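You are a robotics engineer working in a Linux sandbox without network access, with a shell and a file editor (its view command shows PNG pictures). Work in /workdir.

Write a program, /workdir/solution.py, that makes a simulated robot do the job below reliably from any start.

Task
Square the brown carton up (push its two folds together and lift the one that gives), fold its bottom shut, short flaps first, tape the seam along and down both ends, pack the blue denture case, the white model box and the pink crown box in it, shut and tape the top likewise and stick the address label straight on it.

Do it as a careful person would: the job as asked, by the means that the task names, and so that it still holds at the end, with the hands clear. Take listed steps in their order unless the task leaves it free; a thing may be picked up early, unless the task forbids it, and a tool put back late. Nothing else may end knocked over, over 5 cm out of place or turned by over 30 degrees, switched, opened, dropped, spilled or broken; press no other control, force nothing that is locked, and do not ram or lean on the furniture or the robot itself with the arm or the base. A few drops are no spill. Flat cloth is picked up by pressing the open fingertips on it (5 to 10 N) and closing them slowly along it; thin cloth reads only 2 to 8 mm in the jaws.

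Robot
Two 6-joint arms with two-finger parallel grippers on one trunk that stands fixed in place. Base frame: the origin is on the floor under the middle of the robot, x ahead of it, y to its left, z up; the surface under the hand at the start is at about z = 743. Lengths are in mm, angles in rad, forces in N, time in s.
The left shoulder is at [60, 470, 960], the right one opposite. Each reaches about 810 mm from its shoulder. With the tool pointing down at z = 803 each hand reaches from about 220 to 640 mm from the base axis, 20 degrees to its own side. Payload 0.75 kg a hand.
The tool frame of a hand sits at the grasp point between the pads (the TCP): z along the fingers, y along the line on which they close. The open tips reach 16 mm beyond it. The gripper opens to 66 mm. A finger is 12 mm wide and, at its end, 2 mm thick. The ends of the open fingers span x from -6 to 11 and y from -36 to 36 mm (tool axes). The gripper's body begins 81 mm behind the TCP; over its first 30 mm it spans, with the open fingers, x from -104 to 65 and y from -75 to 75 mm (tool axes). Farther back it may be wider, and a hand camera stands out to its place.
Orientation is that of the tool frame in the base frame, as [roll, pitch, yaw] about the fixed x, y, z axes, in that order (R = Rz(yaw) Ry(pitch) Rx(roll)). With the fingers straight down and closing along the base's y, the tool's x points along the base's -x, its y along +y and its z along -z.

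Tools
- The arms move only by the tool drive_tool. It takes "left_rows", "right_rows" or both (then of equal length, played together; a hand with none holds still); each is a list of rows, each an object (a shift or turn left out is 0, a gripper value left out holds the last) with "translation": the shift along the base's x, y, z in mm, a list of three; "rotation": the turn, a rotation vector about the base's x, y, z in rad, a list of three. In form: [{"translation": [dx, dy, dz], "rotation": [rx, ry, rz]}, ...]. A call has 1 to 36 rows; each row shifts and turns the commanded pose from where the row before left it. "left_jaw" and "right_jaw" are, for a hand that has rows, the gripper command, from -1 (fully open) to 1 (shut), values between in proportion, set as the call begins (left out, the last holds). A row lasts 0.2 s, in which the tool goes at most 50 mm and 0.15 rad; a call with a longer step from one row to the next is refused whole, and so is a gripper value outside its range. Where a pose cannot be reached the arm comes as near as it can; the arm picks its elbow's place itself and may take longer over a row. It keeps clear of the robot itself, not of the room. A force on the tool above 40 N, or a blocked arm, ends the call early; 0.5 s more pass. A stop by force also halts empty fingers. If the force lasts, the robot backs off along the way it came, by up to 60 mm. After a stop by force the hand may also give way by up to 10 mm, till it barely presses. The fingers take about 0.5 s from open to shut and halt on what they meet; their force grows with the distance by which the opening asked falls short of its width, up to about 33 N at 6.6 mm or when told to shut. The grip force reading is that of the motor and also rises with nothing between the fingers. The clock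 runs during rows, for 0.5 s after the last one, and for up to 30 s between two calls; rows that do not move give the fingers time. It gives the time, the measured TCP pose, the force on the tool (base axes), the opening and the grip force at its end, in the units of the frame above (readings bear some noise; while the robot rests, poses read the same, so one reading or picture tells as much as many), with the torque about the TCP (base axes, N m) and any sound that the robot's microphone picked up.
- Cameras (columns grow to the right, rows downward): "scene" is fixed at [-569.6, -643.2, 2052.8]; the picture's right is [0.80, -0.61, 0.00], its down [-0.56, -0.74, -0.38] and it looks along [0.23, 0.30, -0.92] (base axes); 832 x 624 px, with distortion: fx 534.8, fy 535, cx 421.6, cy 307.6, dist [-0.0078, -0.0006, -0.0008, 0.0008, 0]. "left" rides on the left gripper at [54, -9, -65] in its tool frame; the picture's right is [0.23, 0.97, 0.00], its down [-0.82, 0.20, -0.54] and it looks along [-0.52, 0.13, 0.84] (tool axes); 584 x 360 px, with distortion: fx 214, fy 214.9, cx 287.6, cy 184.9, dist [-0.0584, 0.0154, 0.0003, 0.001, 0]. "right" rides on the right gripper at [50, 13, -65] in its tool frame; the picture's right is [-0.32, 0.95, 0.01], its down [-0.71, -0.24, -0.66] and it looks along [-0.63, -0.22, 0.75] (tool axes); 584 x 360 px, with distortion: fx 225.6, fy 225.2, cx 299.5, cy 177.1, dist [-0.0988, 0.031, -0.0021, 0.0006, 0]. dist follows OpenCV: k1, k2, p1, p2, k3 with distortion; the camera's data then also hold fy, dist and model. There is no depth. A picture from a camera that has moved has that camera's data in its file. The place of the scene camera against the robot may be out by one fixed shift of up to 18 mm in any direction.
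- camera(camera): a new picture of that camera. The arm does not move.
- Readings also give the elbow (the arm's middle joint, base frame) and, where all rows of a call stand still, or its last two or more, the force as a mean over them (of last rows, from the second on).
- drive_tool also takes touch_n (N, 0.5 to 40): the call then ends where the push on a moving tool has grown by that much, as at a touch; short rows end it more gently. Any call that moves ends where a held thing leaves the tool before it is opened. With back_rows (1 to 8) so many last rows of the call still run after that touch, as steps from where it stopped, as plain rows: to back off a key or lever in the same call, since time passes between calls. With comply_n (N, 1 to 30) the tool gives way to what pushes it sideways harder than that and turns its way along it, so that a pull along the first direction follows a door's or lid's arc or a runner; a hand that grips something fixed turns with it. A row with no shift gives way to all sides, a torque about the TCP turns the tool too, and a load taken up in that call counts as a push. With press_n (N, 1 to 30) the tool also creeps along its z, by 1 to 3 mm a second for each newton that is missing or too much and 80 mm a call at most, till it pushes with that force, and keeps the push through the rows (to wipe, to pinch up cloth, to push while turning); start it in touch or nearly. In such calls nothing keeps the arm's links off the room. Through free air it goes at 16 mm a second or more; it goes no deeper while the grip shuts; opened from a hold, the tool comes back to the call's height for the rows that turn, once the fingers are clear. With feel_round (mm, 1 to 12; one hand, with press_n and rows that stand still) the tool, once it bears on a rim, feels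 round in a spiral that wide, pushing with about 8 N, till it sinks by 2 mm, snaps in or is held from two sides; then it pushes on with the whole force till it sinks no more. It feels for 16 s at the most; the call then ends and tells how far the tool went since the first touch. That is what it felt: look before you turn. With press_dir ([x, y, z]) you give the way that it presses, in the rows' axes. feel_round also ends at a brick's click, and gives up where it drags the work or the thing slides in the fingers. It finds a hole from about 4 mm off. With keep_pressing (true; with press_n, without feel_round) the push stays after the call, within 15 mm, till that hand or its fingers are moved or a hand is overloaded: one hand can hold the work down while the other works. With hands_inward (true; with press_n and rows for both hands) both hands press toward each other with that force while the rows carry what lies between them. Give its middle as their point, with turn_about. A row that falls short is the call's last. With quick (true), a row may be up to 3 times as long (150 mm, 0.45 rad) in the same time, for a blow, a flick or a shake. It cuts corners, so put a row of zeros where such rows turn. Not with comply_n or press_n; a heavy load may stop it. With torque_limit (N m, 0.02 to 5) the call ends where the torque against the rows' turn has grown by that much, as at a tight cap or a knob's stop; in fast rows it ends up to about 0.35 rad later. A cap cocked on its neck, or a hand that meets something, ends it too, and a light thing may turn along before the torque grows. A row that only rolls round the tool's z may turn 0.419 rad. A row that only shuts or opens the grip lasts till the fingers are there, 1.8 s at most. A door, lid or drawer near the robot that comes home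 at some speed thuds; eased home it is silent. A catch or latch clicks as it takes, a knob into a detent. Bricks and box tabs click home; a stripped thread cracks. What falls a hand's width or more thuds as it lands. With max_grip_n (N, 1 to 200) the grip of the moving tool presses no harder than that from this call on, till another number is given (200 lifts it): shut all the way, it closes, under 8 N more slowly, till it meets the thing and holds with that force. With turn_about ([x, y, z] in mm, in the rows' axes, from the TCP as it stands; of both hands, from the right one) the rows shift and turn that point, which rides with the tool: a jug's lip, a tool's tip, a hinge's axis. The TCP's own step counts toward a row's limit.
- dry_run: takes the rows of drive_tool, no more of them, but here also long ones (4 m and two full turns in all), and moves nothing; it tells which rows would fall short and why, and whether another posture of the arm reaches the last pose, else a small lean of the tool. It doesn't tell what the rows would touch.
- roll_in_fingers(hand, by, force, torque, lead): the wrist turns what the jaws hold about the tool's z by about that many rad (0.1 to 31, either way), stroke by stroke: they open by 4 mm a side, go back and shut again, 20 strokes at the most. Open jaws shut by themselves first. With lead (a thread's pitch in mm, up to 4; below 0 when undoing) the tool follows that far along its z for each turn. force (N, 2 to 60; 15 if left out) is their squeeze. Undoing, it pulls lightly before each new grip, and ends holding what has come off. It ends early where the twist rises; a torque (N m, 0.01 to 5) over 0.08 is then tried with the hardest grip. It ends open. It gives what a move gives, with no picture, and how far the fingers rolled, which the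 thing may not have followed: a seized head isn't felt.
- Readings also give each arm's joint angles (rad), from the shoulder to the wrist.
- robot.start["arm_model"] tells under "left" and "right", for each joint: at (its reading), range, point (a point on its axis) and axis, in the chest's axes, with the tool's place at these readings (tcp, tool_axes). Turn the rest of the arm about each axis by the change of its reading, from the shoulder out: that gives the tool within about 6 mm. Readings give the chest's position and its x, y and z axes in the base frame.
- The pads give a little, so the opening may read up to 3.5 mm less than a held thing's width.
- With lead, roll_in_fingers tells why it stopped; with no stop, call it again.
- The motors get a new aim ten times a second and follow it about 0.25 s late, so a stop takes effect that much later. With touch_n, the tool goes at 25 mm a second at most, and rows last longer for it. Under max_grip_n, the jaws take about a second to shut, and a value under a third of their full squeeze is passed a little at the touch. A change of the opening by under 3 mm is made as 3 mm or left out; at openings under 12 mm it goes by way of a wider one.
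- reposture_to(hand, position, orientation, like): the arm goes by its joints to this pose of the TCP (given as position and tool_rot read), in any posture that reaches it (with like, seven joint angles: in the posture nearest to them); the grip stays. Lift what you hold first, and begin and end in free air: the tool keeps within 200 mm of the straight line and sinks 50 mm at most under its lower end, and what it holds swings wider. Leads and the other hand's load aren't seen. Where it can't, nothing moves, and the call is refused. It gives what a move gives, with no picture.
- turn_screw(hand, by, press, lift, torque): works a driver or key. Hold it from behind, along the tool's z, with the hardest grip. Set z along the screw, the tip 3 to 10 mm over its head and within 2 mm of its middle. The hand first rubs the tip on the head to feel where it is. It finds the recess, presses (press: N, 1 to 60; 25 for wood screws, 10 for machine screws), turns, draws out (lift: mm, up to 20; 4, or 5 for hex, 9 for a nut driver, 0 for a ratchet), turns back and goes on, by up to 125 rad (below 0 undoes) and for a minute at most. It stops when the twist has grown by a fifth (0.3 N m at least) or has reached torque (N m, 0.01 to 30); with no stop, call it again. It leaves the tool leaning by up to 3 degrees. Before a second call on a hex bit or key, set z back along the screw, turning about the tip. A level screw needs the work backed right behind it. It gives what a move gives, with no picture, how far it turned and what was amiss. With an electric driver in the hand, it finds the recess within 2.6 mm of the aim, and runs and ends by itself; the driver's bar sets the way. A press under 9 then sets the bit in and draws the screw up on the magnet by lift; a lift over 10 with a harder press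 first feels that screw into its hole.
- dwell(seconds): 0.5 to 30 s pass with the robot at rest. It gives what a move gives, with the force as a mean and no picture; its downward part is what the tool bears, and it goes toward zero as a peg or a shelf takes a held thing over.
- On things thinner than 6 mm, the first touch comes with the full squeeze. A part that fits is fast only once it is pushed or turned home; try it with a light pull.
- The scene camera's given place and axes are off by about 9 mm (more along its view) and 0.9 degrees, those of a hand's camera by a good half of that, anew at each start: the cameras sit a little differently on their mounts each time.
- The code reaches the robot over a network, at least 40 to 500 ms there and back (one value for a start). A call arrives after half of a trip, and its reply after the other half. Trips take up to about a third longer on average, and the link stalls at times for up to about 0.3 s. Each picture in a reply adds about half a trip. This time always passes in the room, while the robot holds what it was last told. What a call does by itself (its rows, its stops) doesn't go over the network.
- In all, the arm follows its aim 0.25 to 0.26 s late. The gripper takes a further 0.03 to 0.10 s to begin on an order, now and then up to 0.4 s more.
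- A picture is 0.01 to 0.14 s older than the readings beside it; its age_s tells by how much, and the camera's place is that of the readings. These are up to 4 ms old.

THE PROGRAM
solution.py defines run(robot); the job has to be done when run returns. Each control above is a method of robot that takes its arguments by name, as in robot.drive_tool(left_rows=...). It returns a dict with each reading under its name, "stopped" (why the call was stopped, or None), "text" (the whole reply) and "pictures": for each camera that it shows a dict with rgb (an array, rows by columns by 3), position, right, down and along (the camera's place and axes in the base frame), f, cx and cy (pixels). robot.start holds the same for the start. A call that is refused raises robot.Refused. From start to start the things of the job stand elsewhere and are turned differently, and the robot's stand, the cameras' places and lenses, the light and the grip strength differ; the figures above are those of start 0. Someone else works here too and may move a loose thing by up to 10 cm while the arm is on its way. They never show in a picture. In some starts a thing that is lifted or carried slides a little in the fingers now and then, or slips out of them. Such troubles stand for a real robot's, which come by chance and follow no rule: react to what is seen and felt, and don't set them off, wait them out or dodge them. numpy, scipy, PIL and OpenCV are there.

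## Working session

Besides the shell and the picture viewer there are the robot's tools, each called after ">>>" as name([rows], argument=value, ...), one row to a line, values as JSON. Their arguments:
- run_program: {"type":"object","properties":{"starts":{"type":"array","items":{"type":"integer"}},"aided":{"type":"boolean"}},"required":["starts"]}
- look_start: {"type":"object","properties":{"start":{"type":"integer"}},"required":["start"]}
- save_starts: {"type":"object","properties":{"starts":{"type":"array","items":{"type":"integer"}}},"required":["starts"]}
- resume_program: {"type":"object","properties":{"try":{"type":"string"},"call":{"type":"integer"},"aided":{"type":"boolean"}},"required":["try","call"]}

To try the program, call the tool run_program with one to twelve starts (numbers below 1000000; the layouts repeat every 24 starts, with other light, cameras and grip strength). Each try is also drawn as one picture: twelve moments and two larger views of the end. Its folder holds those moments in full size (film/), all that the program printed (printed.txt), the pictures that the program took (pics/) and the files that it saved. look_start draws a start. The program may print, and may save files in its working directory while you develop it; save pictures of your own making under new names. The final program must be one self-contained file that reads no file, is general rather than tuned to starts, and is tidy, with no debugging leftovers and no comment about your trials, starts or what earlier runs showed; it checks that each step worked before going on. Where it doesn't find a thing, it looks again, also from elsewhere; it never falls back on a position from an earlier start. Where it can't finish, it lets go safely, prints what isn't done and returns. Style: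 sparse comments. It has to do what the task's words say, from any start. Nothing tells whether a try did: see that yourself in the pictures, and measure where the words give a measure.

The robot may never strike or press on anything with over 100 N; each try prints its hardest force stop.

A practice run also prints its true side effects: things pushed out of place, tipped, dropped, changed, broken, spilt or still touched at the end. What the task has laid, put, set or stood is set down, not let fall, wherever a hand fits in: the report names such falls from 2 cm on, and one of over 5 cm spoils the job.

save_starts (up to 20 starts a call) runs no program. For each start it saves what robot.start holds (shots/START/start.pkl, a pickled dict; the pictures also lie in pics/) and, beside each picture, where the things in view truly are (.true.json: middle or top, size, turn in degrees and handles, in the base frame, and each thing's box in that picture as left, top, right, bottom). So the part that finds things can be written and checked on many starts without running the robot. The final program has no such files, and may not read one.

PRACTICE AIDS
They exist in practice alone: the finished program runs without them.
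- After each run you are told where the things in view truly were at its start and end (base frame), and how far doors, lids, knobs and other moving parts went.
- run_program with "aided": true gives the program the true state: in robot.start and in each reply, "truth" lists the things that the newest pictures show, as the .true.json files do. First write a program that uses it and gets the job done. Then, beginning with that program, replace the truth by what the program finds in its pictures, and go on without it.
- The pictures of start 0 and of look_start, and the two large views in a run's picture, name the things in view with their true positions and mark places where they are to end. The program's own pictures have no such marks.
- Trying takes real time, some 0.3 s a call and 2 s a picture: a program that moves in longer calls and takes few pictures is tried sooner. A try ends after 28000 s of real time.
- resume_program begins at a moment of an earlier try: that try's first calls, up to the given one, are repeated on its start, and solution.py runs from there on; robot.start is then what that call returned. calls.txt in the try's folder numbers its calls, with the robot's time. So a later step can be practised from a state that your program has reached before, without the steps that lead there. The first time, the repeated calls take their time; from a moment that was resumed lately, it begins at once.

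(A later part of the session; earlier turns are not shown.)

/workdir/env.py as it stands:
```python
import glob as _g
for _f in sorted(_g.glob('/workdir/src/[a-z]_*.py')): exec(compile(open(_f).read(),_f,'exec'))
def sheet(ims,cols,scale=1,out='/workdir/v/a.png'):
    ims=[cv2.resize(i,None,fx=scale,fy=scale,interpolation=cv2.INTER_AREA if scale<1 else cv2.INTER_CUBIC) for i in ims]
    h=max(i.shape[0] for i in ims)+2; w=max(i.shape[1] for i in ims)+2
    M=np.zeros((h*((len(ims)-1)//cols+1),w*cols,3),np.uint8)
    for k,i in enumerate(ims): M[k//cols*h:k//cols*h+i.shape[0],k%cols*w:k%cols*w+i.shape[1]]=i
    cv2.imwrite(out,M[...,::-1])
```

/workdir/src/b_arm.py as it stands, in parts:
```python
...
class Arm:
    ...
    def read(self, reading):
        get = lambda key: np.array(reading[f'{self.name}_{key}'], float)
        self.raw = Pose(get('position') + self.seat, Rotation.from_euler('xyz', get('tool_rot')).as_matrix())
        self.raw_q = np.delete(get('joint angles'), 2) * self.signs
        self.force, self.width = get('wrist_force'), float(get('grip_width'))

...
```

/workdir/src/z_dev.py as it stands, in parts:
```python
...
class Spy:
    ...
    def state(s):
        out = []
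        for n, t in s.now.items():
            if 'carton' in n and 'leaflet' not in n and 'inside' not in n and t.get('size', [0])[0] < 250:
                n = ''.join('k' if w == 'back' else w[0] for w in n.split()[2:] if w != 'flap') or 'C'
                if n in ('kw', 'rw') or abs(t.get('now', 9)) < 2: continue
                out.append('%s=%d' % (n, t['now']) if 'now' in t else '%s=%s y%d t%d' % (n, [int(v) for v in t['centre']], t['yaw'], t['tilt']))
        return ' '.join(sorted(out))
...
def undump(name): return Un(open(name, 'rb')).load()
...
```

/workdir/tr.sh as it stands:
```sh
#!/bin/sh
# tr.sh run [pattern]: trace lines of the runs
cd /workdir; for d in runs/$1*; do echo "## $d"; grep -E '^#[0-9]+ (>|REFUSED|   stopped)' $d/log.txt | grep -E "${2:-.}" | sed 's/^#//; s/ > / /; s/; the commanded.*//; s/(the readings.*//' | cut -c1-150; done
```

```bash
cd /workdir && cat src/g_square.py src/h_fold.py
```

```text
# ---------------------------------------------------------------- squaring

def beyond(value, limit, scale):
    return (np.maximum(value - limit, 0) / scale) ** 2


def inward(end, tilt, swing=0):
    """A tool that comes from one end of the carton and, if swung, from the robot's side."""
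    return pointing(tilt, 90 + end * (90 - swing))


def fold_pose(flat, end, slope=0, slide=0, back=0, lift=0):
    """Fingertips at a fold of the lying carton whose end walls have risen to the slope."""
    if end > 0:
        return flat @ tip_at((30 + slide + back + WIDTH * cosd(slope), 0, lift + max(7.6, 3 + WIDTH * sind(slope))),
                             inward(end, 20), -2)
    tilt = np.interp(slope, (35, 50, 65, 85), (20, 25, 33, 47))
    return flat @ tip_at((slide - back - 170, 0, lift + 10 * sind(tilt) - 0.5), inward(end, tilt), -2)


RISE = ((24, 0, 13), (36, 0.12, 9), (50, 0.33, 7), (65, 0.62, 5), (85, 1, 3.5))


class Squaring(Bench):
    def squaring_ways(self, flat, slide):
        ways = self.both(lambda e: [fold_pose(flat, e, back=7, lift=70), fold_pose(flat, e, back=7)]
                         + [fold_pose(flat, e, slope, part * slide) for slope, part, _ in RISE])
        ways[self.right] += [fold_pose(flat, 1, slope, slide) for slope in (110, 135)]
        return ways

    def squaring_margin(self, option):
        ways = self.squaring_ways(*option)
        spring = max(norm(arm.spring(arm.ik(way[1])[0], option[0].R[:, 0] * 16)) for arm, way in ways.items())
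        return min(self.margin(ways, 'carton', 'table', gap=30) + 4, 60 - spring)

    def squaring_cost(self, placed, yaw):
        moved = norm(placed(rim_points(170, 115)) - frame(self.carton.x) @ rim_points(170, 115), axis=-1).mean(1)
        left, right = (norm((placed((x, 0, 0)) - arm.shoulder)[:, 0, :2], axis=1) for arm, x in zip(self.arms, (-170, 170)))
        return (moved / 60 + beyond(left, 560, 60) + beyond(right, 410, 40) + ((yaw + 85) / 25) ** 2
                + beyond(-self.table_room(placed(rim_points(185, 85) + 30 * EY)).min(1), 0, 6)
                + beyond(-self.elbow_room(placed(rim_points(170, 115)), 'carton').min(1), -10, 8)
                + beyond(-self.elbow_room(placed(rim_points(215, 25)), 'carton').min(1), -10, 12))

    def slide_flat(self, goal):
        """Draws the flat carton over the table under the fingertips of both hands."""
        start = frame(self.carton.x)
        stages, hands = filled([start, goal], 25, 0.15), {}
        way = lambda hand: [(start @ hand).ahead(-70)] + [stage @ hand for stage in stages]
        for arm in self.arms:
            end = -arm.side
            options = (tip_at((-65 + 85 * end, 0, 10 + 2 * end), inward(end, tilt, swing), 8)
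                       for tilt in (20, 30, 40) for swing in (0, 30, 60, -25))
            hands[arm] = choose(options, lambda hand: self.margin({arm: way(hand)}, 'carton', 'table', gap=60), 10)[0]
        self.reach({arm: way(hand) for arm, hand in hands.items()}, 60)
        self.move({arm: (start @ hand).raised(10) for arm, hand in hands.items()})
        self.move({arm: start @ hand for arm, hand in hands.items()}, 4, pushes=self.both(lambda e: -5 * UP), hold=1)
        self.move({arm: [s @ hand for s in stages] for arm, hand in hands.items()}, 8, hold=2,
                  pushes={arm: 2.5 * unit((goal @ hand).p - (start @ hand).p) - 5 * UP for arm, hand in hands.items()})
        self.press(self.both(lambda e: -3 * UP))
        self.lift(70)
        self.put(self.carton, vec(*goal.p, goal.yaw, *self.carton.x[4:]))

    def make_room(self):
        """Brings the flat carton to where both hands can push its folds. Returns how far it may slide as it rises."""
        for attempt in range(4):
            here = frame(self.carton.x)
            (_, slide), margin = choose(((here, s) for s in (120, 80, 40)), self.squaring_margin, 6)
            if margin >= 6 - 3 * attempt or attempt == 3:
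                break
            options = ((spot, s) for spot in self.spots(self.squaring_cost, range(-110, -40, 8), 15) for s in (120, 60))
            (goal, _), better = choose(options, self.squaring_margin, 10, 80)
            if better < margin + 3:
                break
            self.slide_flat(goal)
            self.locate_carton()
        return slide

    def unfold(self, slide, notch):
        """Pushes the folds together and lifts the right one. Tells whether it gave."""
        left, right = self.arms
        flat = frame(self.carton.x)
        along = flat.R[:, 0]
        self.reach(self.squaring_ways(flat, slide), 30)
        self.move(self.both(lambda e: fold_pose(flat, e, back=7, lift=16)))
        self.settle(left, right)
        self.move(self.both(lambda e: fold_pose(flat, e, back=7, lift=-2.6 * (e + 1))), 4,
                  pushes=self.both(lambda e: -4 * UP), hold=2)
        level = {e: flat.raised(arm.pose.p[2] - fold_pose(flat, e).p[2] + notch * (e > 0)) for e, arm in ((-1, left), (1, right))}
        folds = lambda *how, **more: self.both(lambda e: fold_pose(level[e], e, *how, **more))
        self.move(folds(back=7), 4, pushes=self.both(lambda e: NONE))
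        self.settle(right, within=0.6)
        self.move(folds(back=-1), 2)
        self.press({left: 17 * along - 2 * UP, right: -15 * along}, 3)
        for slope, part, force in RISE:
            diagonal = flat.R @ vec(LENGTH + WIDTH * cosd(slope), 0, WIDTH * sind(slope))
            push = unit(diagonal) * force
            if not part:
                self.move({right: right.goal.raised(20)}, 5)
            self.move(folds(slope, part * slide), 7, pushes={left: push * (1, 1, 0), right: -push})
            apart = norm(right.pose @ (-2, 0, 16) - left.pose @ (-2, 0, 16))
            if self.stopped or abs(apart - norm(diagonal)) > 9 + 6 * (slope < 30):
                trace('unfold failed', slope, round(apart - norm(diagonal), 1), self.stopped)
                self.move({right: folds(slide=part * slide)[right]} if slope < 40 else {}, 7, pushes=self.both(lambda e: NONE))
                self.move({arm: arm.goal.shifted(-12 * arm.side * along) for arm in self.arms}, 4, gaps=self.both(lambda e: 40))
                self.lift(90)
                return False
        for slope, down, over in ((88, 10, 2), (100, 9, 2.5), (115, 7, 2.5), (138, 4, 4.5), (120, 3, 1.5), (106, 2, 0.5)):
            self.move({right: folds(slope, slide)[right]}, 10, hold=2 * (slope in (88, 138)),
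                      pushes={right: flat.R @ ry(-slope) @ vec(-down, 0, over)})
            if slope == 88:
                self.move({left: folds(85, slide, 15, 8)[left]}, 5, pushes={left: NONE})
                self.move({left: [folds(85, slide, 50, 140)[left], folds(85, slide, 230, 190)[left]]})
        self.move({right: [right.goal.ahead(-15), right.goal.ahead(-70)]}, 10, pushes={right: NONE})
        self.put(self.carton, vec(*flat @ (slide - 60, 0, 0), flat.yaw, 8, 0, 0, 0, 0))
        return True

    def square(self):
        self.locate_carton()
        for notch in (4.2, 5.4, 3.0, 4.2, 6.5, 2.0):
            gave = self.attempt(lambda: self.unfold(self.make_room(), notch))
            self.locate_carton()
            if gave:
                return
        raise Failed('the folds do not give')


# ---------------------------------------------------------------- turning over and folding

def clamp_pose(middle, end, grip, out=0):
    y, z, roll, first, last = grip
    tilt = last + (first - last) * middle.R[2, 2] ** 2
    return middle @ tip_at((end * (104 + out + 5 * sind(tilt)), y, z), rx(roll) @ inward(end, 90 - tilt), 3)


def short_flap_pose(rim, end, angle, off=0):
    tilt = np.interp(angle, (26, 78, 86, 100), (82, 30, 30, 46))
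    point = vec(102 * end, 0, -3.5) + ry(-end * angle) @ vec(end * (2 + off), 0, 40)
    return rim @ tip_at(point, inward(end, tilt), 3 + 5 * np.clip((tilt + angle - 90) / 4, -1, 1))


def pinch_pose(rim, end, angle, up=4, back=0, inset=0):
    """Fingers astride the foot of a long flap, the inner one on the short flap."""
    return (rim @ Pose((66 * end, (72 - inset) * end, 0), rx(end * angle)) @ tip_at(up * UP, inward(end, 47))).ahead(-back)


def long_flap_pose(rim, end, side, angle, off=0):
    """The back of a finger against a long flap."""
    point = vec(20 * end, 72 * side, 0) + rx(side * angle) @ vec(0, side * (2 + off), 55 - angle / 7)
    tilt = np.interp(norm((rim @ (EY * 72 * side) - SHOULDER * (1, -end, 1))[:2]), (680, 750), (40, 56))
    return rim @ tip_at(point + EY * side * 9 * min(1, 2.5 * cosd(angle)), inward(end, tilt, 10 * (side < 0)), 8)


def long_flap_push(rim, side, angle):
    return rim.R @ rx(side * angle) @ EY * -side


class Folding(Bench):
    def turning_ways(self, spot, grip):
        carton = self.carton
        height = carton.middle(carton.x).p[2] - self.floor
        near, far = HEIGHT / 2 + FLAP * (carton.flaps[NEAR] < 45), HEIGHT / 2 + FLAP * (not carton.lower)
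        bulk = span((0, -74, -far - 1), (0, 74, near + 1)).corners @ rx(90 * carton.lying).T
        start = frame(carton.x) @ Pose(EX * sind(carton.x[4]) * grip[carton.lying])
        stages = []
        for t, lift in [(0, 12), (0, 55)] + [(t, 55) for t in np.linspace(0, 1, 7)[1:]] + [(1, 12), (1, 0)]:
            stage = start.toward(spot, t) @ Pose(R=rx(-90 * t))
            stages.append(stage.raised(lift - (bulk @ stage.R[2]).min()))
        start = start.raised(height)
        return self.both(lambda e: [clamp_pose(start, e, grip, 25).raised(60), clamp_pose(start, e, grip, 14)]
                         + [clamp_pose(stage, e, grip) for stage in [start] + stages]
                         + [clamp_pose(stages[-1], e, grip, 18), clamp_pose(stages[-1], e, grip, 35).raised(90)])

    def turn_over(self, spots, later=lambda spot: 99):
        """Takes the carton between both hands and gives it a quarter turn away from the robot."""
        carton = self.carton
        y, z = (-38, 5) if not carton.lying else (-19, 38) if carton.lower else (-5, 38)
        grips = [(y, z, roll + 14 * (y == -19), *tilts) for tilts in ((12, 12), (20, 20), (15, 0)) for roll in (45, 60)]
        way_for = lambda spot: choose((self.turning_ways(spot, g) for g in grips), lambda w: self.margin(w, 'carton', gap=60))
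        spot, margin = choose(spots, lambda s: m if (m := later(s)) < 0 else min(m, way_for(s)[1]))
        ways, _ = way_for(spot)
        trace('turn to', spot.p[:2], round(spot.yaw), round(margin))
        self.reach(ways, 60)
        self.move({arm: way[1] for arm, way in ways.items()})
        self.settle(*self.arms, within=2)
        self.move({arm: way[2] for arm, way in ways.items()}, 5)
        for first, last in ((2, 2), (3, 5), (6, 8), (9, 11), (12, 12)):
            squeeze = 4.5 * unit(ways[self.right][last].p - ways[self.left][last].p)
            self.move({arm: way[first:last + 1] for arm, way in ways.items()}, 6 if first == last else 15, hold=2 * (first == last),
                      pushes=self.both(lambda e: -e * squeeze))
        self.press(self.both(lambda e: NONE))
        self.move({arm: way[13:] for arm, way in ways.items()}, 15)
        if not carton.lying:
            carton.lower = 90
        carton.lying = not carton.lying
        self.put(carton, vec(*spot.p, spot.yaw, carton.x[4] * (not carton.lower), 0, 0, 0, 0))
        self.locate_carton()

    def folding_ways(self, rim, sides=1):
        return [self.both(lambda e: [short_flap_pose(rim, e, 0, 35)] + [short_flap_pose(rim, e, a) for a in (0, 45, 86, 100)]),
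                self.both(lambda e: [pinch_pose(rim, e, 0).raised(100)] + [pinch_pose(rim, e, a) for a in (0, 45)]),
                self.both(lambda e: [long_flap_pose(rim, e, sides * e, 20, 25).ahead(-60)]
                          + [long_flap_pose(rim, e, sides * e, a) for a in (20, 90)])]

    def fold_short_flaps(self):
        rim = self.carton.rim
        self.reach(self.folding_ways(rim)[0], 62)
        self.move(self.both(lambda e: short_flap_pose(rim, e, 0, 10)))
        self.settle(*self.arms, within=2)
        self.move(self.both(lambda e: short_flap_pose(rim, e, 0)), 5)
        for angles, force in (((12, 24), 3), ((36, 48), 4), ((58, 68), 4.5), ((77, 86), 5), ((93, 100), 5.5)):
            self.move(self.both(lambda e: [short_flap_pose(rim, e, a) for a in angles]), 7,
                      pushes=self.both(lambda e: rim.R @ ry(-e * angles[1]) @ EX * -force * e))
        self.bear_down(9)
        self.move(self.both(lambda e: [short_flap_pose(rim, e, a, 3) for a in (80, 65)]), 10,
                  pushes=self.both(lambda e: NONE))
        self.lift(90)
        self.put(self.carton, changed(self.carton.x, [5 + LEFT, 5 + RIGHT], 48))

    def shove(self, poses, ways, force):
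        """Moves soft arms against a springy flap, adding force until they arrive. Returns that force."""
        self.move(poses, 7, pushes={arm: way * force for arm, way in ways.items()})
        for _ in range(3):
            lag = np.mean([arm.lag @ way for arm, way in ways.items()])
            if abs(lag) < 3 or self.stopped:
                break
            force = np.clip(force + 0.8 * lag / np.mean([arm.spring(arm.goal_q, way) @ way for arm, way in ways.items()]), 0, 10)
            self.press({arm: way * force for arm, way in ways.items()}, 1)
        if lag > 20 and force == 10:
            raise Failed('a long flap jams')
        return force

    def start_long_flaps(self):
        """Holds the short flaps down while the long ones are bent over them, and creases the near one."""
        left, right = self.arms
        rim = self.carton.rim
        rest = {-1: self.carton.flaps[NEAR], 1: self.carton.flaps[FAR]}
        pinch = lambda angle, *how: self.both(lambda e: pinch_pose(rim, e, max(angle, rest[e]), *how))
        self.reach(self.folding_ways(rim)[1], 30)
        self.move(pinch(0, 84, 6, 3))
        self.settle(left, right)
        self.move(pinch(0, 22, 7, 3), 12)
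        self.move(pinch(0, 3, 0, 3), 8, pushes=self.both(lambda e: -4.5 * UP))
        self.bear_down(10)
        self.move(pinch(0), gaps=self.both(lambda e: 0), hold=3, max_grip_n=200)
        for angle in (24, 36, 47):
            self.move(pinch(angle), spin=0.07)
            if max(left.width, right.width) > 10:
                self.move(pinch(0), spin=0.07)
                raise Failed('a long flap jams')
        self.move({left: pinch(22)[left]}, pushes={left: NONE})
        self.jaws({left: 20}, 2)
        self.move({left: pinch(22, 100, 10)[left]}, 20)
        self.move({left: [long_flap_pose(rim, -1, -1, 20, 30).ahead(-50).raised(15), long_flap_pose(rim, -1, -1, 20, 12)]}, gaps={left: 14})
        force = 4
        for angle in (40, 65, 88):
            force = self.shove({left: long_flap_pose(rim, -1, -1, angle)}, {left: long_flap_push(rim, -1, angle)}, force + 1)
        self.move({left: [long_flap_pose(rim, -1, -1, 50, 20).ahead(-back) for back in (0, 90)]}, 12, pushes={left: NONE})
        self.move({right: pinch(22)[right]}, pushes={right: NONE})
        self.jaws({right: 20}, 2)
        self.move({right: pinch(22, 100, 10)[right]}, 20)
        self.put(self.carton, vec(*self.carton.x[:5], 80, 80, 44, 22))

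    def crease_long_flaps(self):
        rim, force = self.carton.rim, 4
        sides, _ = choose((1, -1), lambda k: self.margin(self.folding_ways(rim, k)[2], 'carton'), 12)
        rest = {-sides: self.carton.flaps[NEAR], sides: self.carton.flaps[FAR]}
        self.reach(self.folding_ways(rim, sides)[2], 14)
        self.move(self.both(lambda e: long_flap_pose(rim, e, sides * e, rest[e], 14)))
        for part in (0.15, 0.45, 0.75, 1):
            angles = {e: a + part * (88 - a) for e, a in rest.items()}
            force = self.shove(self.both(lambda e: long_flap_pose(rim, e, sides * e, angles[e])),
                               self.both(lambda e: long_flap_push(rim, sides * e, angles[e])), force + 0.7)
        self.move(self.both(lambda e: long_flap_pose(rim, e, sides * e, 50, 20)), 12, pushes=self.both(lambda e: NONE))
        self.lift(50)
        self.put(self.carton, vec(*self.carton.x[:5], 85, 85, 44, 44))

    def fold_flaps(self):
        """Creases all four flaps, the short ones first, going by the angles at which they are seen to rest."""
        for _ in range(9):
            short, long = self.carton.flaps[:NEAR], self.carton.flaps[NEAR:]
            if long.min() > 34:
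                return
            if long.max() > 28:
                self.attempt(self.crease_long_flaps)
            else:
                self.attempt(self.start_long_flaps if short.min() > 28 or long.max() > 12 else self.fold_short_flaps)
            self.locate_carton()
        raise Failed('the flaps do not fold')
```

```bash
cd /workdir && for s in 12 13 15 16 18 19 21 22 23; do f=$(ls runs/074_start$s/[0-9]*.pkl | sort -V | head -1); cp $f data/j$s.pkl; done; for s in 4 12 13 18; do ./tr.sh 074_start$s; done; for s in 16 19 21 22 23; do ./tr.sh 074_start$s 'held|stick|bare|trouble|stopped|turn'; done
```

```text
## runs/074_start4
118 see address 658 188 819 4 0.46 [([661.0, 187.0, 817.0], -86.0)]
118 == survey cpu 36
123 see carton 498 -118 743 -86 88 0 0 0 0 0.55 C=[492, -49, 743] y-86 t0 lw=2
135 see carton 414 -127 742 -84 88 0 0 0 0 0.51 C=[406, -57, 743] y-84 t0 lw=2
156    stopped in row 4 (left hand): the force on the tool passed its limit at 40 N 
156 trouble stopped in row 4 (left hand): the force on the tool passed its limit at 40 N 
163 see carton 476 50 742 8 88 0 0 0 0 0.22 C=[414, -181, 743] y-83 t0 lw=45
168 see carton 475 50 742 7 88 0 0 0 0 0.15 C=[414, -181, 743] y-83 t0 lw=45
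173 see carton 335 34 741 4 88 0 0 0 0 0.22 C=[414, -181, 743] y-83 t0 lw=45
173 FAILED square the carton is not to be seen ['square:1307', 'locate_carton:1184', 'locate:1157']
## runs/074_start12
118 == survey cpu 37
123 see carton 363 -245 744 -96 88 0 0 0 0 0.58 C=[368, -175, 743] y-96 t0 lw=2
135 see carton 346 -219 744 -85 88 0 0 0 0 0.47 C=[339, -149, 743] y-85 t0 lw=2
150 unfold failed 24 -43.2 None
158 see carton 346 -252 744 -79 88 0 0 0 0 0.45 C=[330, -183, 743] y-79 t0 lw=2
173 unfold failed 24 -42.2 None
181 see carton 348 -276 744 -75 88 0 0 0 0 0.58 C=[325, -208, 743] y-75 t0 lw=2
214 see carton 354 -302 745 -75 -11 0 0 0 0 0.51 C=[342, -267, 743] y-74 t0 lw=80
214 == square cpu 41
214 turn to [ 380. -160.] -84 15
241 see carton 412 -140 745 -72 2 -6 4 1 -8 0.33 C=[304, -187, 858] y-44 t90 lw=65
246 see carton 421 -129 745 -77 -10 2 1 90 28 0.38 C=[304, -187, 858] y-44 t90 lw=65
251 see carton 421 -129 745 -77 -10 8 1 91 10 0.35 C=[304, -187, 858] y-44 t90 lw=65
251 FAILED stand_on_top the carton is not to be seen ['stand_on_top:1716', 'turn_over:1382', 'locate_carton:1184', 'locate:1157']
## runs/074_start13
118 see address 597 101 821 -5 0.48 [([599.0, 110.0, 818.0], -95.0)]
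118 == survey cpu 35
123 see carton 387 -174 741 -96 88 0 0 0 0 0.56 C=[396, -99, 744] y-95 t0 lw=2
135 see carton 392 -157 742 -88 88 0 0 0 0 0.54 C=[391, -82, 744] y-87 t0 lw=2
168 see carton 392 -213 742 -87 -2 0 0 0 0 0.52 C=[395, -182, 744] y-86 t0 lw=80
168 == square cpu 38
168 turn to [ 360. -100.] -76 9
195 see carton 330 -133 742 -64 -1 35 13 31 105 0.22 C=[358, -73, 744] y-63 t0 lw=72
200 see carton 332 -132 742 -61 1 -0 12 -12 2 0.18 C=[358, -73, 744] y-63 t0 lw=72
205 see carton 332 -132 742 -61 1 -1 13 -4 96 0.22 C=[358, -73, 744] y-63 t0 lw=72
205 FAILED stand_on_top the carton is not to be seen ['stand_on_top:1716', 'turn_over:1382', 'locate_carton:1184', 'locate:1157']
## runs/074_start18
118 == survey cpu 41
123 see carton 340 -127 742 -90 88 0 0 0 0 0.54 C=[334, -60, 745] y-90 t0 lw=2
156 see carton 340 -165 742 -90 9 0 0 0 0 0.65 C=[334, -155, 745] y-91 t0 lw=80
156 == square cpu 42
156 turn to [360. -80.] -76 13
184 see carton 360 -79 743 -76 -0 -1 -1 0 -0 0.81 C=[283, -97, 860] y-76 t90 lw=88
184 == stand_on_top cpu 45
203 see carton 360 -88 743 -75 2 60 58 1 -1 0.72 C=[286, -105, 860] y-75 t90 lb=60 lw=87 rb=56
238 see carton 363 -89 743 -79 -1 85 88 42 22 0.77 C=[286, -106, 860] y-79 t90 fb=41 kb=21 lb=84 lw=91 rb=87
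257 see carton 359 -89 743 -81 -0 86 88 46 44 0.78 C=[282, -101, 860] y-82 t90 fb=44 kb=43 lb=86 lw=90 rb=86
257 == fold_flaps cpu 50
261 see tape 533 -357 771 8 0.66 [([486.0, -374.0, 772.0], 7.0)]
278 held [ -4.   3.   5. 135.   1.   1.] 0.56 true swing 136 pry 0 h [ 9. -0.  9.]
285 see carton 359 -88 743 -81 1 85 88 45 45 0.79 C=[282, -101, 860] y-82 t90 fb=44 kb=43 lb=86 lw=90 rb=86
294 stick (22, 12, -30) 1 0
299 stick (114, -20, -82) 1 0
308 see carton 358 -88 743 -81 1 90 90 90 90 0.66 C=[280, -100, 860] y-82 t90 fb=77 kb=77 lb=88 lw=89 rb=88
311 bare -136..-112 -96..12 56..96 112..136
318 held [ -4.   2.   6. 134.  -1.   0.] 0.56 true swing 135 pry -1 h [ 9. -1. 10.]
327 held [ -6.   2.   5. 140.   0.   1.] 0.54 true swing 142 pry -0 h [ 9. -0. 11.]
334 see carton 358 -88 743 -81 1 90 90 90 90 0.67 C=[280, -100, 860] y-82 t90 fb=77 kb=77 lb=88 lw=89 rb=88
342 stick (-114, -43, -4) 1 0
368 held [-13.   2.   5. 140.  -0.   0.] 0.53 true swing 141 pry -0 h [15. -0. 15.]
382 see tape 491 -424 770 -5 0.23 [([302.0, -400.0, 796.0], -177.0)]
385 see tape 479 -448 771 -20 0.13 [([303.0, -400.0, 796.0], -176.0)]
385 FAILED tape the tape gun is not to be seen ['tape:1692', 'lay_gun:1572', 'locate:1157']
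## runs/074_start16
168 turn to [ 380. -180.] -84 10
293 held [-10.   3.   3. 140.   1.   1.] 0.49 true swing 140 pry -0 h [ 7.  1. 19.]
309 stick (22, 12, -30) 1 0
314 stick (114, -20, -82) 1 0
326 bare -136..-112 -96..0 112..136
333 held [-22.   1.   2. 141.  -6.   0.] 0.45 true swing 141 pry -6 h [15. -1. 26.]
350 stick (-114, -43, -4) 1 0
355 stick (-88, 12, -28) 1 0
365 held [-35.   1.   3. 141.  -2.   1.] 0.49 true swing 142 pry -2 h [25. -0. 34.]
## runs/074_start19
180 turn to [400. -80.] -76 10
302 held [ -8.   2.   4. 129.   0.   1.] 0.57 true swing 129 pry 0 h [ 4. -0. 20.]
311 held [ -7.   0.   5. 129.  -0.   1.] 0.58 true swing 129 pry 0 h [ 3. -0. 18.]
320 held [ -7.   1.   5. 132.  -0.   1.] 0.6 true swing 133 pry 0 h [ 4. -0. 19.]
329 held [ -8.   1.   5. 143.  -0.   1.] 0.54 true swing 144 pry -0 h [ 6. -0. 18.]
345 stick (22, 12, -30) 1 0
350 stick (114, -20, -82) 1 0
362 bare -136..-112 -96..-4 112..136
369 held [ -9.   1.   5. 143.  -3.   0.] 0.59 true swing 143 pry -3 h [ 6. -0. 20.]
382 stick (-114, -43, -4) 1 0
386 stick (-88, 12, -28) 1 0
396 held [-13.   1.   3. 143.  -0.   1.] 0.59 true swing 143 pry -0 h [ 9.  0. 23.]
## runs/074_start21
180 turn to [380. -80.] -76 12
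301 held [ -8.   1.   4. 136.  -0.   1.] 0.6 true swing 137 pry 0 h [ 6.  0. 18.]
315 stick (22, 12, -30) 1 0
320 stick (114, -20, -82) 1 0
332 bare -136..-112 -96..16 112..136
339 held [ -8.   1.   3. 136.  -6.   1.] 0.59 true swing 137 pry -6 h [ 6. -0. 18.]
354 stick (-114, -43, -4) 1 0
358 stick (-88, 12, -28) 1 0
368 held [-12.  -0.   4. 136.  -1.   0.] 0.59 true swing 136 pry -0 h [ 8. -0. 22.]
## runs/074_start22
180 turn to [400. -80.] -76 13
304 held [ -8.   1.   1. 125.  -0.   1.] 0.62 true swing 125 pry 0 h [ 8. -5. 14.]
313 held [ -5.   1.   2. 135.   0.   1.] 0.57 true swing 136 pry 0 h [ 9. -5. 14.]
329 stick (22, 12, -30) 1 0
334 stick (114, -20, -82) 1 0
346 bare -136..-112 -96..-4 112..136
353 held [ -6.   1.   2. 135.  -5.   0.] 0.62 true swing 135 pry -6 h [ 8. -5. 13.]
369 stick (-114, -43, -4) 1 0
391 held [-11.   1.   1. 134.   0.   1.] 0.61 true swing 135 pry 0 h [11. -5. 18.]
## runs/074_start23
168 turn to [ 420. -100.] -76 10
306 held [ -5.   1.   5. 126.  -0.   0.] 0.54 true swing 126 pry -0 h [ 9. -3. 17.]
315 held [ -6.   3.   6. 140.   0.   1.] 0.61 true swing 140 pry -0 h [11. -3. 16.]
331 stick (22, 12, -30) 1 0
335 stick (114, -20, -82) 1 0
347 bare -136..-112 -96..-4 112..136
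354 held [ -7.   2.   6. 140.  -8.   3.] 0.51 true swing 141 pry -8 h [11. -5. 15.]
371 stick (-114, -43, -4) 1 0
380 stick (-88, 12, -28) 1.15 9
390 held [-18.   2.   8. 136.  -1.   1.] 0.49 true swing 137 pry -0 h [19. -4. 22.]
414 bare -136..-128 -80..-4
437 held [ -3.   2.   2. 117.  -0.   1.] 0.63 true swing 118 pry -1 h [ 3. -3. 15.]
446 held [ -2.   4.   3. 140.   0.   0.] 0.63 true swing 140 pry -1 h [ 7. -3. 16.]
461 stick (-114, -43, -4) 1 0
464 stick (-88, 12, -28) 1 0
474 held [ -8.   3.   3. 139.  -0.   0.] 0.51 true swing 140 pry -0 h [10. -4. 19.]
```

```bash
cd /workdir && grep -E '^#(28[6-9]|29[0-9]|30[0-3]|33[5-9]|34[0-9]|35[0-9]) ' runs/074_start18/log.txt | cut -c1-170; echo; grep -E '^#(31[5-9]|32[0-9]|33[0-2]) ' runs/074_start15/log.txt | cut -c1-170
```

```text
#286 hold_flaps:1614 L tip -88,0,107 lag 3,-0,-2 push 0,0,0 F 10,4,1 w66
#287 hold_flaps:1615 L tip -69,-0,63 lag 1,0,-3 push 0,0,0 F 1,0,2 w66
#288 hold_flaps:1616 L tip -67,0,60 lag -1,-0,0 push 0,0,0 F 0,1,3 w66
#289 hold_flaps:1617 L tip -69,-1,20 lag 1,1,3 push 0,0,-8 F -0,0,10 w66
#290 hold_flaps:1618 L tip -69,-1,6 lag 2,1,-1 push 0,0,-14 F -2,-0,18 w35
#291 guide:1596 R tip 109,1,260 lag -2,1,-1 push 0,0,0 F -4,5,-0 w22
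#292 stick:1606 R tip 108,4,259 lag -2,-2,0 push 0,0,0 F 1,1,-0 w22
#293 stick:1606 R tip 106,1,257 lag 0,1,2 push 0,0,0 F 3,-5,-10 w22
#294    heard: rip
#294 guide:1596 R tip 105,0,232 lag 1,2,4 push 0,0,-7 F -3,4,3 w22
#294 > stick (22, 12, -30) 1 0
#295 guide:1596 R tip 181,1,233 lag -3,1,3 push 1,0,-7 F -4,5,1 w22
#296    heard: snap
#296 guide:1596 R tip 361,1,50 lag -3,0,1 push 0,0,0 F 1,1,-1 w22
#297 guide:1596 R tip 357,-3,51 lag -3,-0,1 push 0,0,0 F 3,4,-8 w22
#298 stick:1606 R tip 355,-4,51 lag -0,1,0 push 0,0,0 F 5,4,-8 w22
#299    heard: rip
#299 guide:1596 R tip 333,-5,53 lag 9,1,-1 push -5,0,0 F 2,2,-1 w22
#299 > stick (114, -20, -82) 1 0
#300 guide:1596 R tip 329,-6,26 lag 13,2,-4 push -6,0,0 F -1,-3,6 w22
#301    heard: snap
#301 guide:1596 R tip 303,1,294 lag -4,1,-0 push 0,0,0 F 2,-1,-7 w22
#302 let_go:1628 L tip -97,1,97 lag 0,-1,-1 push 0,0,0 F 1,-1,-3 w36
#303 look:1147 L tip -149,-51,171 lag 1,-1,-1 push 0,0,0 F 1,1,-4 w66
#335 hold_edge:1622 L tip -35,-81,63 lag 3,-1,-3 push 0,0,0 F 1,1,3 w14
#336 hold_edge:1623 L tip -16,-53,27 lag 3,-1,-5 push 0,0,0 F -8,-1,1 w14
#337 hold_edge:1624 L tip -13,-53,23 lag 0,-1,-1 push 0,0,0 F -8,0,2 w14
#338 hold_edge:1625 L tip -10,-67,7 lag -3,12,-1 push 0,0,-14 F 3,-4,17 w14
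#339 guide:1596 R tip -111,1,230 lag -3,1,-0 push 0,0,0 F 11,-4,-9 w22
#340 guide:1596 R tip -141,1,198 lag -4,1,-1 push 0,0,0 F 14,-5,-10 w22
#341 stick:1606 R tip -145,3,198 lag -0,-1,-0 push 0,0,0 F 14,-5,-11 w22
#342    heard: rip
#342 guide:1596 R tip -132,6,201 lag -3,-5,-4 push 5,-0,0 F 11,-6,-11 w23
#342 > stick (-114, -43, -4) 1 0
#343 guide:1596 R tip -12,1,257 lag -0,0,-3 push 0,0,0 F -9,5,1 w22
#344 guide:1596 R tip -8,1,256 lag -2,1,-8 push 0,0,0 F -7,3,2 w22
#345 stick:1606 R tip -9,2,254 lag -1,-1,-6 push 0,0,0 F 2,-3,3 w22
#346 stick:1606 R tip -15,-1,245 lag 5,3,3 push 0,0,0 F -2,1,1 w22
#347 stick:1606 R tip -15,-2,243 lag 5,3,5 push 0,0,0 F -3,-0,-6 w22
#348 guide:1596 R tip -16,-1,226 lag 6,2,14 push 0,0,-7 F -4,0,2 w22
#349 guide:1596 R tip -14,0,239 lag 4,1,9 push 0,0,0 F -4,-0,-10 w22
#350 stick:1606 R tip -11,1,247 lag 1,1,1 push 0,0,0 F -4,1,-8 w22
#351 guide:1596 R tip -12,0,230 lag 2,1,10 push 0,0,-8 F -5,0,3 w22
#352 guide:1596 R tip -11,7,248 lag 0,4,-0 push 0,0,0 F 2,-5,-8 w22
#353 stick:1606 R tip -11,11,249 lag 1,0,-1 push 0,0,0 F 3,-6,-7 w22
#354 guide:1596 R tip -11,11,231 lag 1,-1,9 push 0,0,-8 F -2,-1,2 w22
#355    heard: rip
#355 guide:1596 R tip -5,-3,246 lag -5,-5,2 push 0,0,0 F -3,1,-7 w22
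#356 stick:1606 R tip -6,-5,251 lag -4,-3,-3 push 0,0,0 F -2,3,-5 w22
#357 stick:1606 R tip -11,-8,250 lag 0,1,-2 push 0,0,0 F 4,-2,-5 w22
#358 guide:1596 R tip -13,-10,226 lag 3,3,14 push 0,0,-8 F 2,-2,-2 w22
#359 guide:1596 R tip -10,-0,248 lag 0,2,0 push 0,0,0 F 6,-4,-9 w22

#315 hold_flaps:1614 L tip -86,0,107 lag 1,-0,-2 push 0,0,0 F 2,1,3 w66
#316 hold_flaps:1615 L tip -68,1,63 lag 1,-1,-3 push 0,0,0 F -0,0,3 w66
#317 hold_flaps:1616 L tip -67,1,60 lag -0,-1,0 push 0,0,0 F -5,-3,0 w66
#318 hold_flaps:1617 L tip -69,-0,21 lag 1,0,2 push 0,0,-8 F -0,-0,10 w66
#319 hold_flaps:1618 L tip -69,1,7 lag 1,-1,-2 push 0,0,-14 F -1,1,20 w35
#320 guide:1596 R tip 111,-2,259 lag -2,0,1 push 0,0,0 F -4,6,0 w22
#321 stick:1606 R tip 108,-3,258 lag 0,1,2 push 0,0,0 F 2,-5,-6 w22
#322 stick:1606 R tip 109,-0,259 lag -1,-1,1 push 0,0,0 F 4,-5,-10 w22
#323    heard: rip
#323 guide:1596 R tip 108,1,235 lag -0,-3,2 push 0,0,-7 F -3,4,6 w22
#323 > stick (22, 12, -30) 1 0
#324 guide:1596 R tip 182,-2,235 lag -2,1,2 push 1,0,-7 F -3,6,2 w22
#325    heard: snap
#325 guide:1596 R tip 362,-2,47 lag -2,0,4 push 0,0,0 F 2,0,-1 w22
#326 guide:1596 R tip 358,-6,47 lag -2,-0,4 push 0,0,0 F 3,4,-9 w22
#327 stick:1606 R tip 357,-7,50 lag -0,1,0 push 0,0,0 F 3,3,-8 w22
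#328    heard: rip
#328 guide:1596 R tip 346,-7,50 lag -2,0,1 push -5,0,0 F 9,2,-1 w23
#328 > stick (114, -20, -82) 1 0
#329    heard: rip
#329 guide:1596 R tip 346,-5,20 lag -1,-2,1 push -6,-0,0 F 5,-2,1 w23
#330    heard: snap
#330 guide:1596 R tip 303,-4,293 lag -2,3,2 push 0,0,0 F 2,-0,-9 w23
#331 let_go:1628 L tip -97,-1,94 lag 0,1,1 push 0,0,0 F 0,-1,-5 w36
#332 look:1147 L tip -143,-49,181 lag 1,-2,-2 push 0,0,0 F -1,0,-4 w66
```

```bash
cd /workdir && ls runs/074_start18 runs/074_start18/pics | tr '\n' ' '; cat sv.py mont.py
```

```text
runs/074_start18: 118.pkl 156.pkl 184.pkl 257.pkl calls.txt fail.pkl film film.png log.txt pics printed.txt solution.py v123.pkl v156.pkl v184.pkl v203.pkl v238.pkl v257.pkl v261.pkl v275.pkl v278.pkl v282.pkl v285.pkl v305.pkl v308.pkl v311.pkl v315.pkl v318.pkl v324.pkl v327.pkl v331.pkl v334.pkl v365.pkl v368.pkl v379.pkl v382.pkl v385.pkl views.pkl  runs/074_start18/pics: 000_left.json 000_left.png 000_right.json 000_right.png 000_scene.json 000_scene.png 005_left.json 005_left.png 009_left.json 009_left.png 013_left.json 013_left.png 017_left.json 017_left.png 021_left.json 021_left.png 024_left.json 024_left.png 028_left.json 028_left.png 032_left.json 032_left.png 035_left.json 035_left.png 039_left.json 039_left.png 043_left.json 043_left.png 046_left.json 046_left.png 050_left.json 050_left.png 057_left.json 057_left.png 060_left.json 060_left.png 066_left.json 066_left.png 070_left.json 070_left.png 074_left.json 074_left.png 079_right.json 079_right.png 083_right.json 083_right.png 086_right.json 086_right.png 091_right.json 091_right.png 094_right.json 094_right.png 098_right.json 098_right.png 101_right.json 101_right.png 105_right.json 105_right.png 108_right.json 108_right.png 112_right.json 112_right.png 115_right.json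 115_right.png 119_right.json 119_right.png 122_right.json 122_right.png 128_right.json 128_right.png 132_right.json 132_right.png 137_right.json 137_right.png 141_right.json 141_right.png 144_right.json 144_right.png 149_left.json 149_left.png 150_right.json 150_right.png 186_left.json 186_left.png 187_right.json 187_right.png 217_left.json 217_left.png 218_right.json 218_right.png 238_left.json 238_left.png 239_right.json 239_right.png 276_left.json 276_left.png 277_right.json 277_right.png 296_left.json 296_left.png 297_right.json 297_right.png 301_right.json 301_right.png 317_left.json 317_left.png 320_left.json 320_left.png 324_left.json 324_left.png 327_left.json 327_left.png 349_left.json 349_left.png 352_left.json 352_left.png 355_left.json 355_left.png 359_left.json 359_left.png 363_left.json 363_left.png 369_left.json 369_left.png 372_left.json 372_left.png 376_left.json 376_left.png 379_left.json 379_left.png 412_left.json 412_left.png 415_left.json 415_left.png 427_right.json 427_right.png 430_right.json 430_right.png 433_right.json 433_right.png """sv.py run/vN [-n]: refit the carton on a saved look and draw it"""
exec(open('/workdir/t1.py').read())
ims=[]
for f in sys.argv[1:]:
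    if f[0]=='-': continue
    job,views,T=undump(f'runs/{f}.pkl'); c=job.carton; t=time.process_time()
    x,s=c.find(views,(c.x-300,c.x+300),job.floor); S=Spy.__new__(Spy); S.now=T
    print(f,'prior',c.x.round(),'\n  fit',x.round(),'%.2f'%s,S.state(),'cpu %.1f'%(time.process_time()-t))
    O=Outline(c.blocks,x,views,step=12); ims+=[draw(v,O,x,k=1)[::-1,::-1] for v in views]
sheet(ims,2)
#!/usr/bin/env python3
"""mont.py out cols scale files... (file[:x0,y0,x1,y1]); hand pictures are turned upright"""
import sys, os
from PIL import Image, ImageDraw
out, cols, sc = sys.argv[1], int(sys.argv[2]), float(sys.argv[3])
ims = []
for f in sys.argv[4:]:
    crop = None
    if ':' in f:
        f, c = f.split(':'); crop = tuple(map(int, c.split(',')))
    im = Image.open(f).convert('RGB')
    if crop: im = im.crop(crop)
    if '_left' in f or '_right' in f: im = im.rotate(180)
    im = im.resize((int(im.width * sc), int(im.height * sc)), Image.LANCZOS)
    ImageDraw.Draw(im).text((3, 3), os.path.basename(f)[:-4], fill='yellow')
    ims.append(im)
w = max(i.width for i in ims); h = max(i.height for i in ims)
M = Image.new('RGB', (w * min(cols, len(ims)), h * ((len(ims) + cols - 1) // cols)))
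for k, im in enumerate(ims): M.paste(im, ((k % cols) * w, (k // cols) * h))
M.save(out)
```

```bash
cd /workdir && ./mont.py v/a.png 2 0.9 runs/074_start18/pics/{349,352,355,372}_left.png
```

```text
(no output)
```

View /workdir/v/a.png

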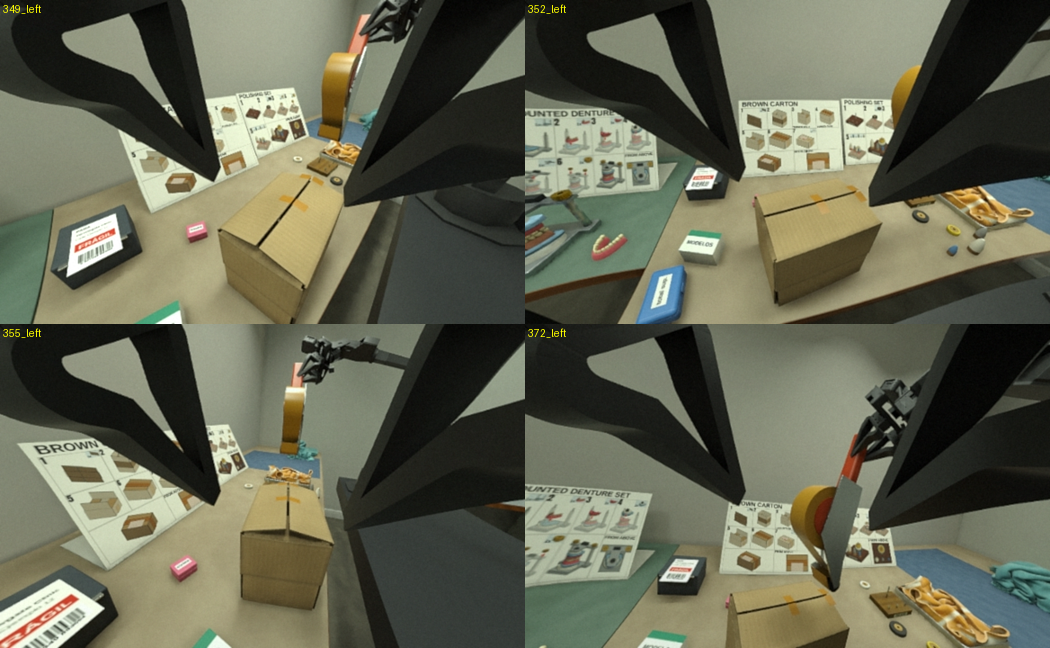

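```bash
cd /workdir && grep -E '^#(36[1-9]|37[0-9]|38[0-4]) ' runs/074_start22/log.txt | cut -c1-150; echo; grep -E '^#(36[4-9]|37[0-9]|38[0-3]) ' runs/074_start23/log.txt | cut -c1-150; grep 'see carton' runs/074_start23/log.txt | tail -5;  grep 'see carton' runs/074_start22/log.txt | tail -1; python3 - <<'E'
exec(open('env.py').read())
for f in ('074_start22/v391','074_start23/v390','074_start15/v379','074_start16/v365','074_start19/v396','074_start21/v368'):
    job,views,T=undump(f'runs/{f}.pkl'); S=Spy.__new__(Spy); S.now=T; print(f,S.state())
E
for s in 15 16 19 21; do grep 'see carton' runs/074_start$s/log.txt | tail -1; done
```

```text
#361 hold_edge:1622 L tip -31,-79,60 lag -1,-2,-1 push 0,0,0 F 1,1,3 w14
#362 hold_edge:1623 L tip -12,-54,24 lag -1,-0,-1 push 0,0,0 F -8,-1,1 w14
#363 hold_edge:1625 L tip -11,-53,8 lag -2,-1,-2 push 0,0,-14 F 5,0,16 w14
#364 guide:1596 R tip -109,-1,226 lag -3,-0,4 push 0,0,0 F 9,-8,-10 w23
#365 guide:1596 R tip -141,-1,198 lag -3,-1,0 push 0,0,0 F 12,-7,-10 w22
#366 stick:1606 R tip -146,-3,197 lag 2,2,1 push 0,0,0 F 12,-7,-11 w22
#367 stick:1606 R tip -146,-3,198 lag 2,1,0 push 0,0,0 F -6,3,-1 w22
#368 stick:1606 R tip -143,1,198 lag -1,-3,0 push 0,0,0 F -10,6,-1 w22
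#369    heard: rip
#369 guide:1596 R tip -128,7,200 lag -6,-8,-3 push 5,-0,0 F -2,-1,-5 w23
#369 > stick (-114, -43, -4) 1 0
#370 guide:1596 R tip -9,-2,251 lag -1,1,2 push 0,0,0 F -9,6,1 w22
#371 guide:1596 R tip -7,-3,246 lag -1,1,2 push 0,0,0 F -8,7,-0 w22
#372 stick:1606 R tip -7,-2,247 lag -2,1,1 push 0,0,0 F 7,-4,-9 w22
#373 stick:1606 R tip -9,-1,249 lag 1,-0,-1 push 0,0,0 F 6,-7,-9 w22
#374 guide:1596 R tip -14,-3,234 lag 5,1,6 push 0,0,-7 F -2,1,1 w22
#375    heard: rip
#375 guide:1596 R tip -8,-2,248 lag -1,0,-0 push 0,0,0 F -1,1,-9 w22
#376 guide:1596 R tip -13,-2,233 lag 4,0,7 push 0,0,-8 F -1,0,3 w22
#377 guide:1596 R tip -10,8,247 lag 2,-0,1 push 0,0,0 F 6,-6,-9 w22
#378 guide:1596 R tip -15,6,233 lag 6,1,7 push 0,0,-8 F -3,1,1 w22
#379 guide:1596 R tip -7,-8,248 lag -1,-3,-0 push 0,0,0 F -3,6,-4 w22
#380 stick:1606 R tip -9,-11,248 lag 1,1,0 push 0,0,0 F -4,4,-4 w22
#381 guide:1596 R tip -14,-12,233 lag 5,1,7 push 0,0,-8 F -1,-0,-0 w22
#382 guide:1596 R tip -10,-4,249 lag 1,2,-1 push 0,0,0 F 6,-6,-10 w22
#383    heard: snap
#383 guide:1596 R tip 269,-2,291 lag -2,0,4 push 0,0,0 F -2,-6,-9 w22
#384 let_go:1628 L tip -36,-87,84 lag -1,-1,1 push 0,0,0 F 8,-0,-2 w14

#364 hold_edge:1624 L tip -12,-53,24 lag -1,-2,-1 push 0,0,0 F 1,1,2 w14
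#365 hold_edge:1624 L tip -15,-55,19 lag 2,0,4 push 0,0,0 F -5,-1,1 w14
#366 hold_edge:1624 L tip -12,-56,21 lag -1,2,2 push 0,0,0 F -0,1,-3 w14
#367 hold_edge:1625 L tip -11,-55,8 lag -2,1,-2 push 0,0,-14 F 3,1,17 w14
#368 guide:1596 R tip -112,0,233 lag -1,2,-1 push 0,0,0 F 11,-6,-10 w24
#369 guide:1596 R tip -143,3,201 lag -2,0,-2 push 0,0,0 F 13,-7,-10 w24
#370 stick:1606 R tip -144,4,199 lag -1,-1,-0 push 0,0,0 F 12,-7,-9 w24
#371    heard: rip
#371 guide:1596 R tip -125,9,181 lag -7,-7,17 push 5,0,0 F 2,-3,-6 w26
#371 > stick (-114, -43, -4) 1 0
#372    heard: snap
#372 guide:1596 R tip -11,2,255 lag 1,1,-0 push 0,0,0 F -7,5,0 w22
#373    heard: rip
#373 guide:1596 R tip -9,3,250 lag 0,0,-1 push 0,0,0 F -9,6,0 w22
#374 guide:1596 R tip -12,2,237 lag 3,1,4 push 0,0,-7 F -2,1,3 w22
#375 guide:1596 R tip -7,2,251 lag -1,0,-2 push 0,0,0 F -1,1,-7 w22
#376 stick:1606 R tip -8,4,252 lag -1,-1,-3 push 0,0,0 F 0,1,-0 w22
#377 stick:1606 R tip -8,4,250 lag -0,-1,-0 push 0,0,0 F -2,3,2 w22
#378 guide:1596 R tip -16,-1,227 lag 7,3,14 push 0,0,-8 F -3,1,-1 w22
#379    heard: rip
#379 guide:1596 R tip -9,10,250 lag 0,2,-1 push 0,0,0 F 6,-7,-8 w22
#380    heard: rip
#380 guide:1596 R tip -15,9,229 lag 6,3,12 push 0,0,-8 F -4,1,-0 w22
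#380 > stick (-88, 12, -28) 1.15 9
#381    heard: rip, snap
#381 guide:1596 R tip 138,12,236 lag -1,-0,2 push 1,0,-7 F -4,4,3 w23
#382 guide:1596 R tip 268,1,297 lag -1,2,-1 push 0,0,0 F -1,0,-9 w22
#383 let_go:1628 L tip -35,-89,82 lag -1,1,3 push 0,0,0 F 10,2,-2 w14
#322 > see carton 423 -100 737 -83 2 84 88 45 46 0.69 C=[348, -109, 851] y-84 t90 fb=48 kb=44 lb=86 lw=89 rb=86
#344 > see carton 422 -99 736 -83 1 90 90 90 90 0.65 C=[347, -109, 851] y-84 t90 fb=90 kb=90 lb=90 lw=89
#361 > see carton 422 -99 736 -83 2 90 90 90 90 0.66 C=[347, -109, 851] y-84 t90 fb=90 kb=90 lb=90 lw=89
#408 > see carton 422 -99 736 -83 0 90 90 90 90 0.64 C=[347, -109, 851] y-84 t90 fb=90 kb=90 lb=90 lw=89 rb=90
#453 > see carton 422 -99 736 -83 2 90 90 90 90 0.66 C=[347, -109, 851] y-84 t90 fb=90 kb=90 lb=90 lw=89
#360 > see carton 395 -88 731 -77 0 90 90 90 90 0.76 C=[323, -107, 847] y-78 t90 fb=90 kb=90 lb=90 lw=89
074_start22/v391 C=[324, -112, 847] y-80 t90 fb=90 kb=90 lb=90 lw=89
074_start23/v390 C=[347, -109, 851] y-84 t90 fb=90 kb=90 lb=90 lw=89
074_start15/v379 C=[301, -98, 847] y-80 t90 fb=90 kb=90 lb=90 lw=89 rb=90
074_start16/v365 C=[303, -180, 864] y-89 t90 fb=90 kb=90 lb=90 lw=89
074_start19/v396 C=[325, -99, 859] y-78 t90 fb=90 kb=90 lb=90 lw=89 rb=90
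074_start21/v368 C=[304, -99, 856] y-81 t90 fb=90 kb=90 lb=90 lw=89 rb=90
#354 > see carton 375 -87 731 -79 1 90 90 90 90 0.75 C=[301, -98, 847] y-80 t90 fb=90 kb=90 lb=90 lw=89 rb=90
#340 > see carton 373 -179 745 -89 1 90 90 90 90 0.65 C=[303, -179, 864] y-89 t90 fb=90 kb=90 lb=90 lw=89
#376 > see carton 393 -84 742 -77 1 90 90 90 90 0.74 C=[325, -99, 859] y-78 t90 fb=90 kb=90 lb=90 lw=89 rb=90
#346 > see carton 374 -88 740 -81 1 90 90 90 90 0.78 C=[304, -98, 856] y-81 t90 fb=90 kb=90 lb=90 lw=89
```

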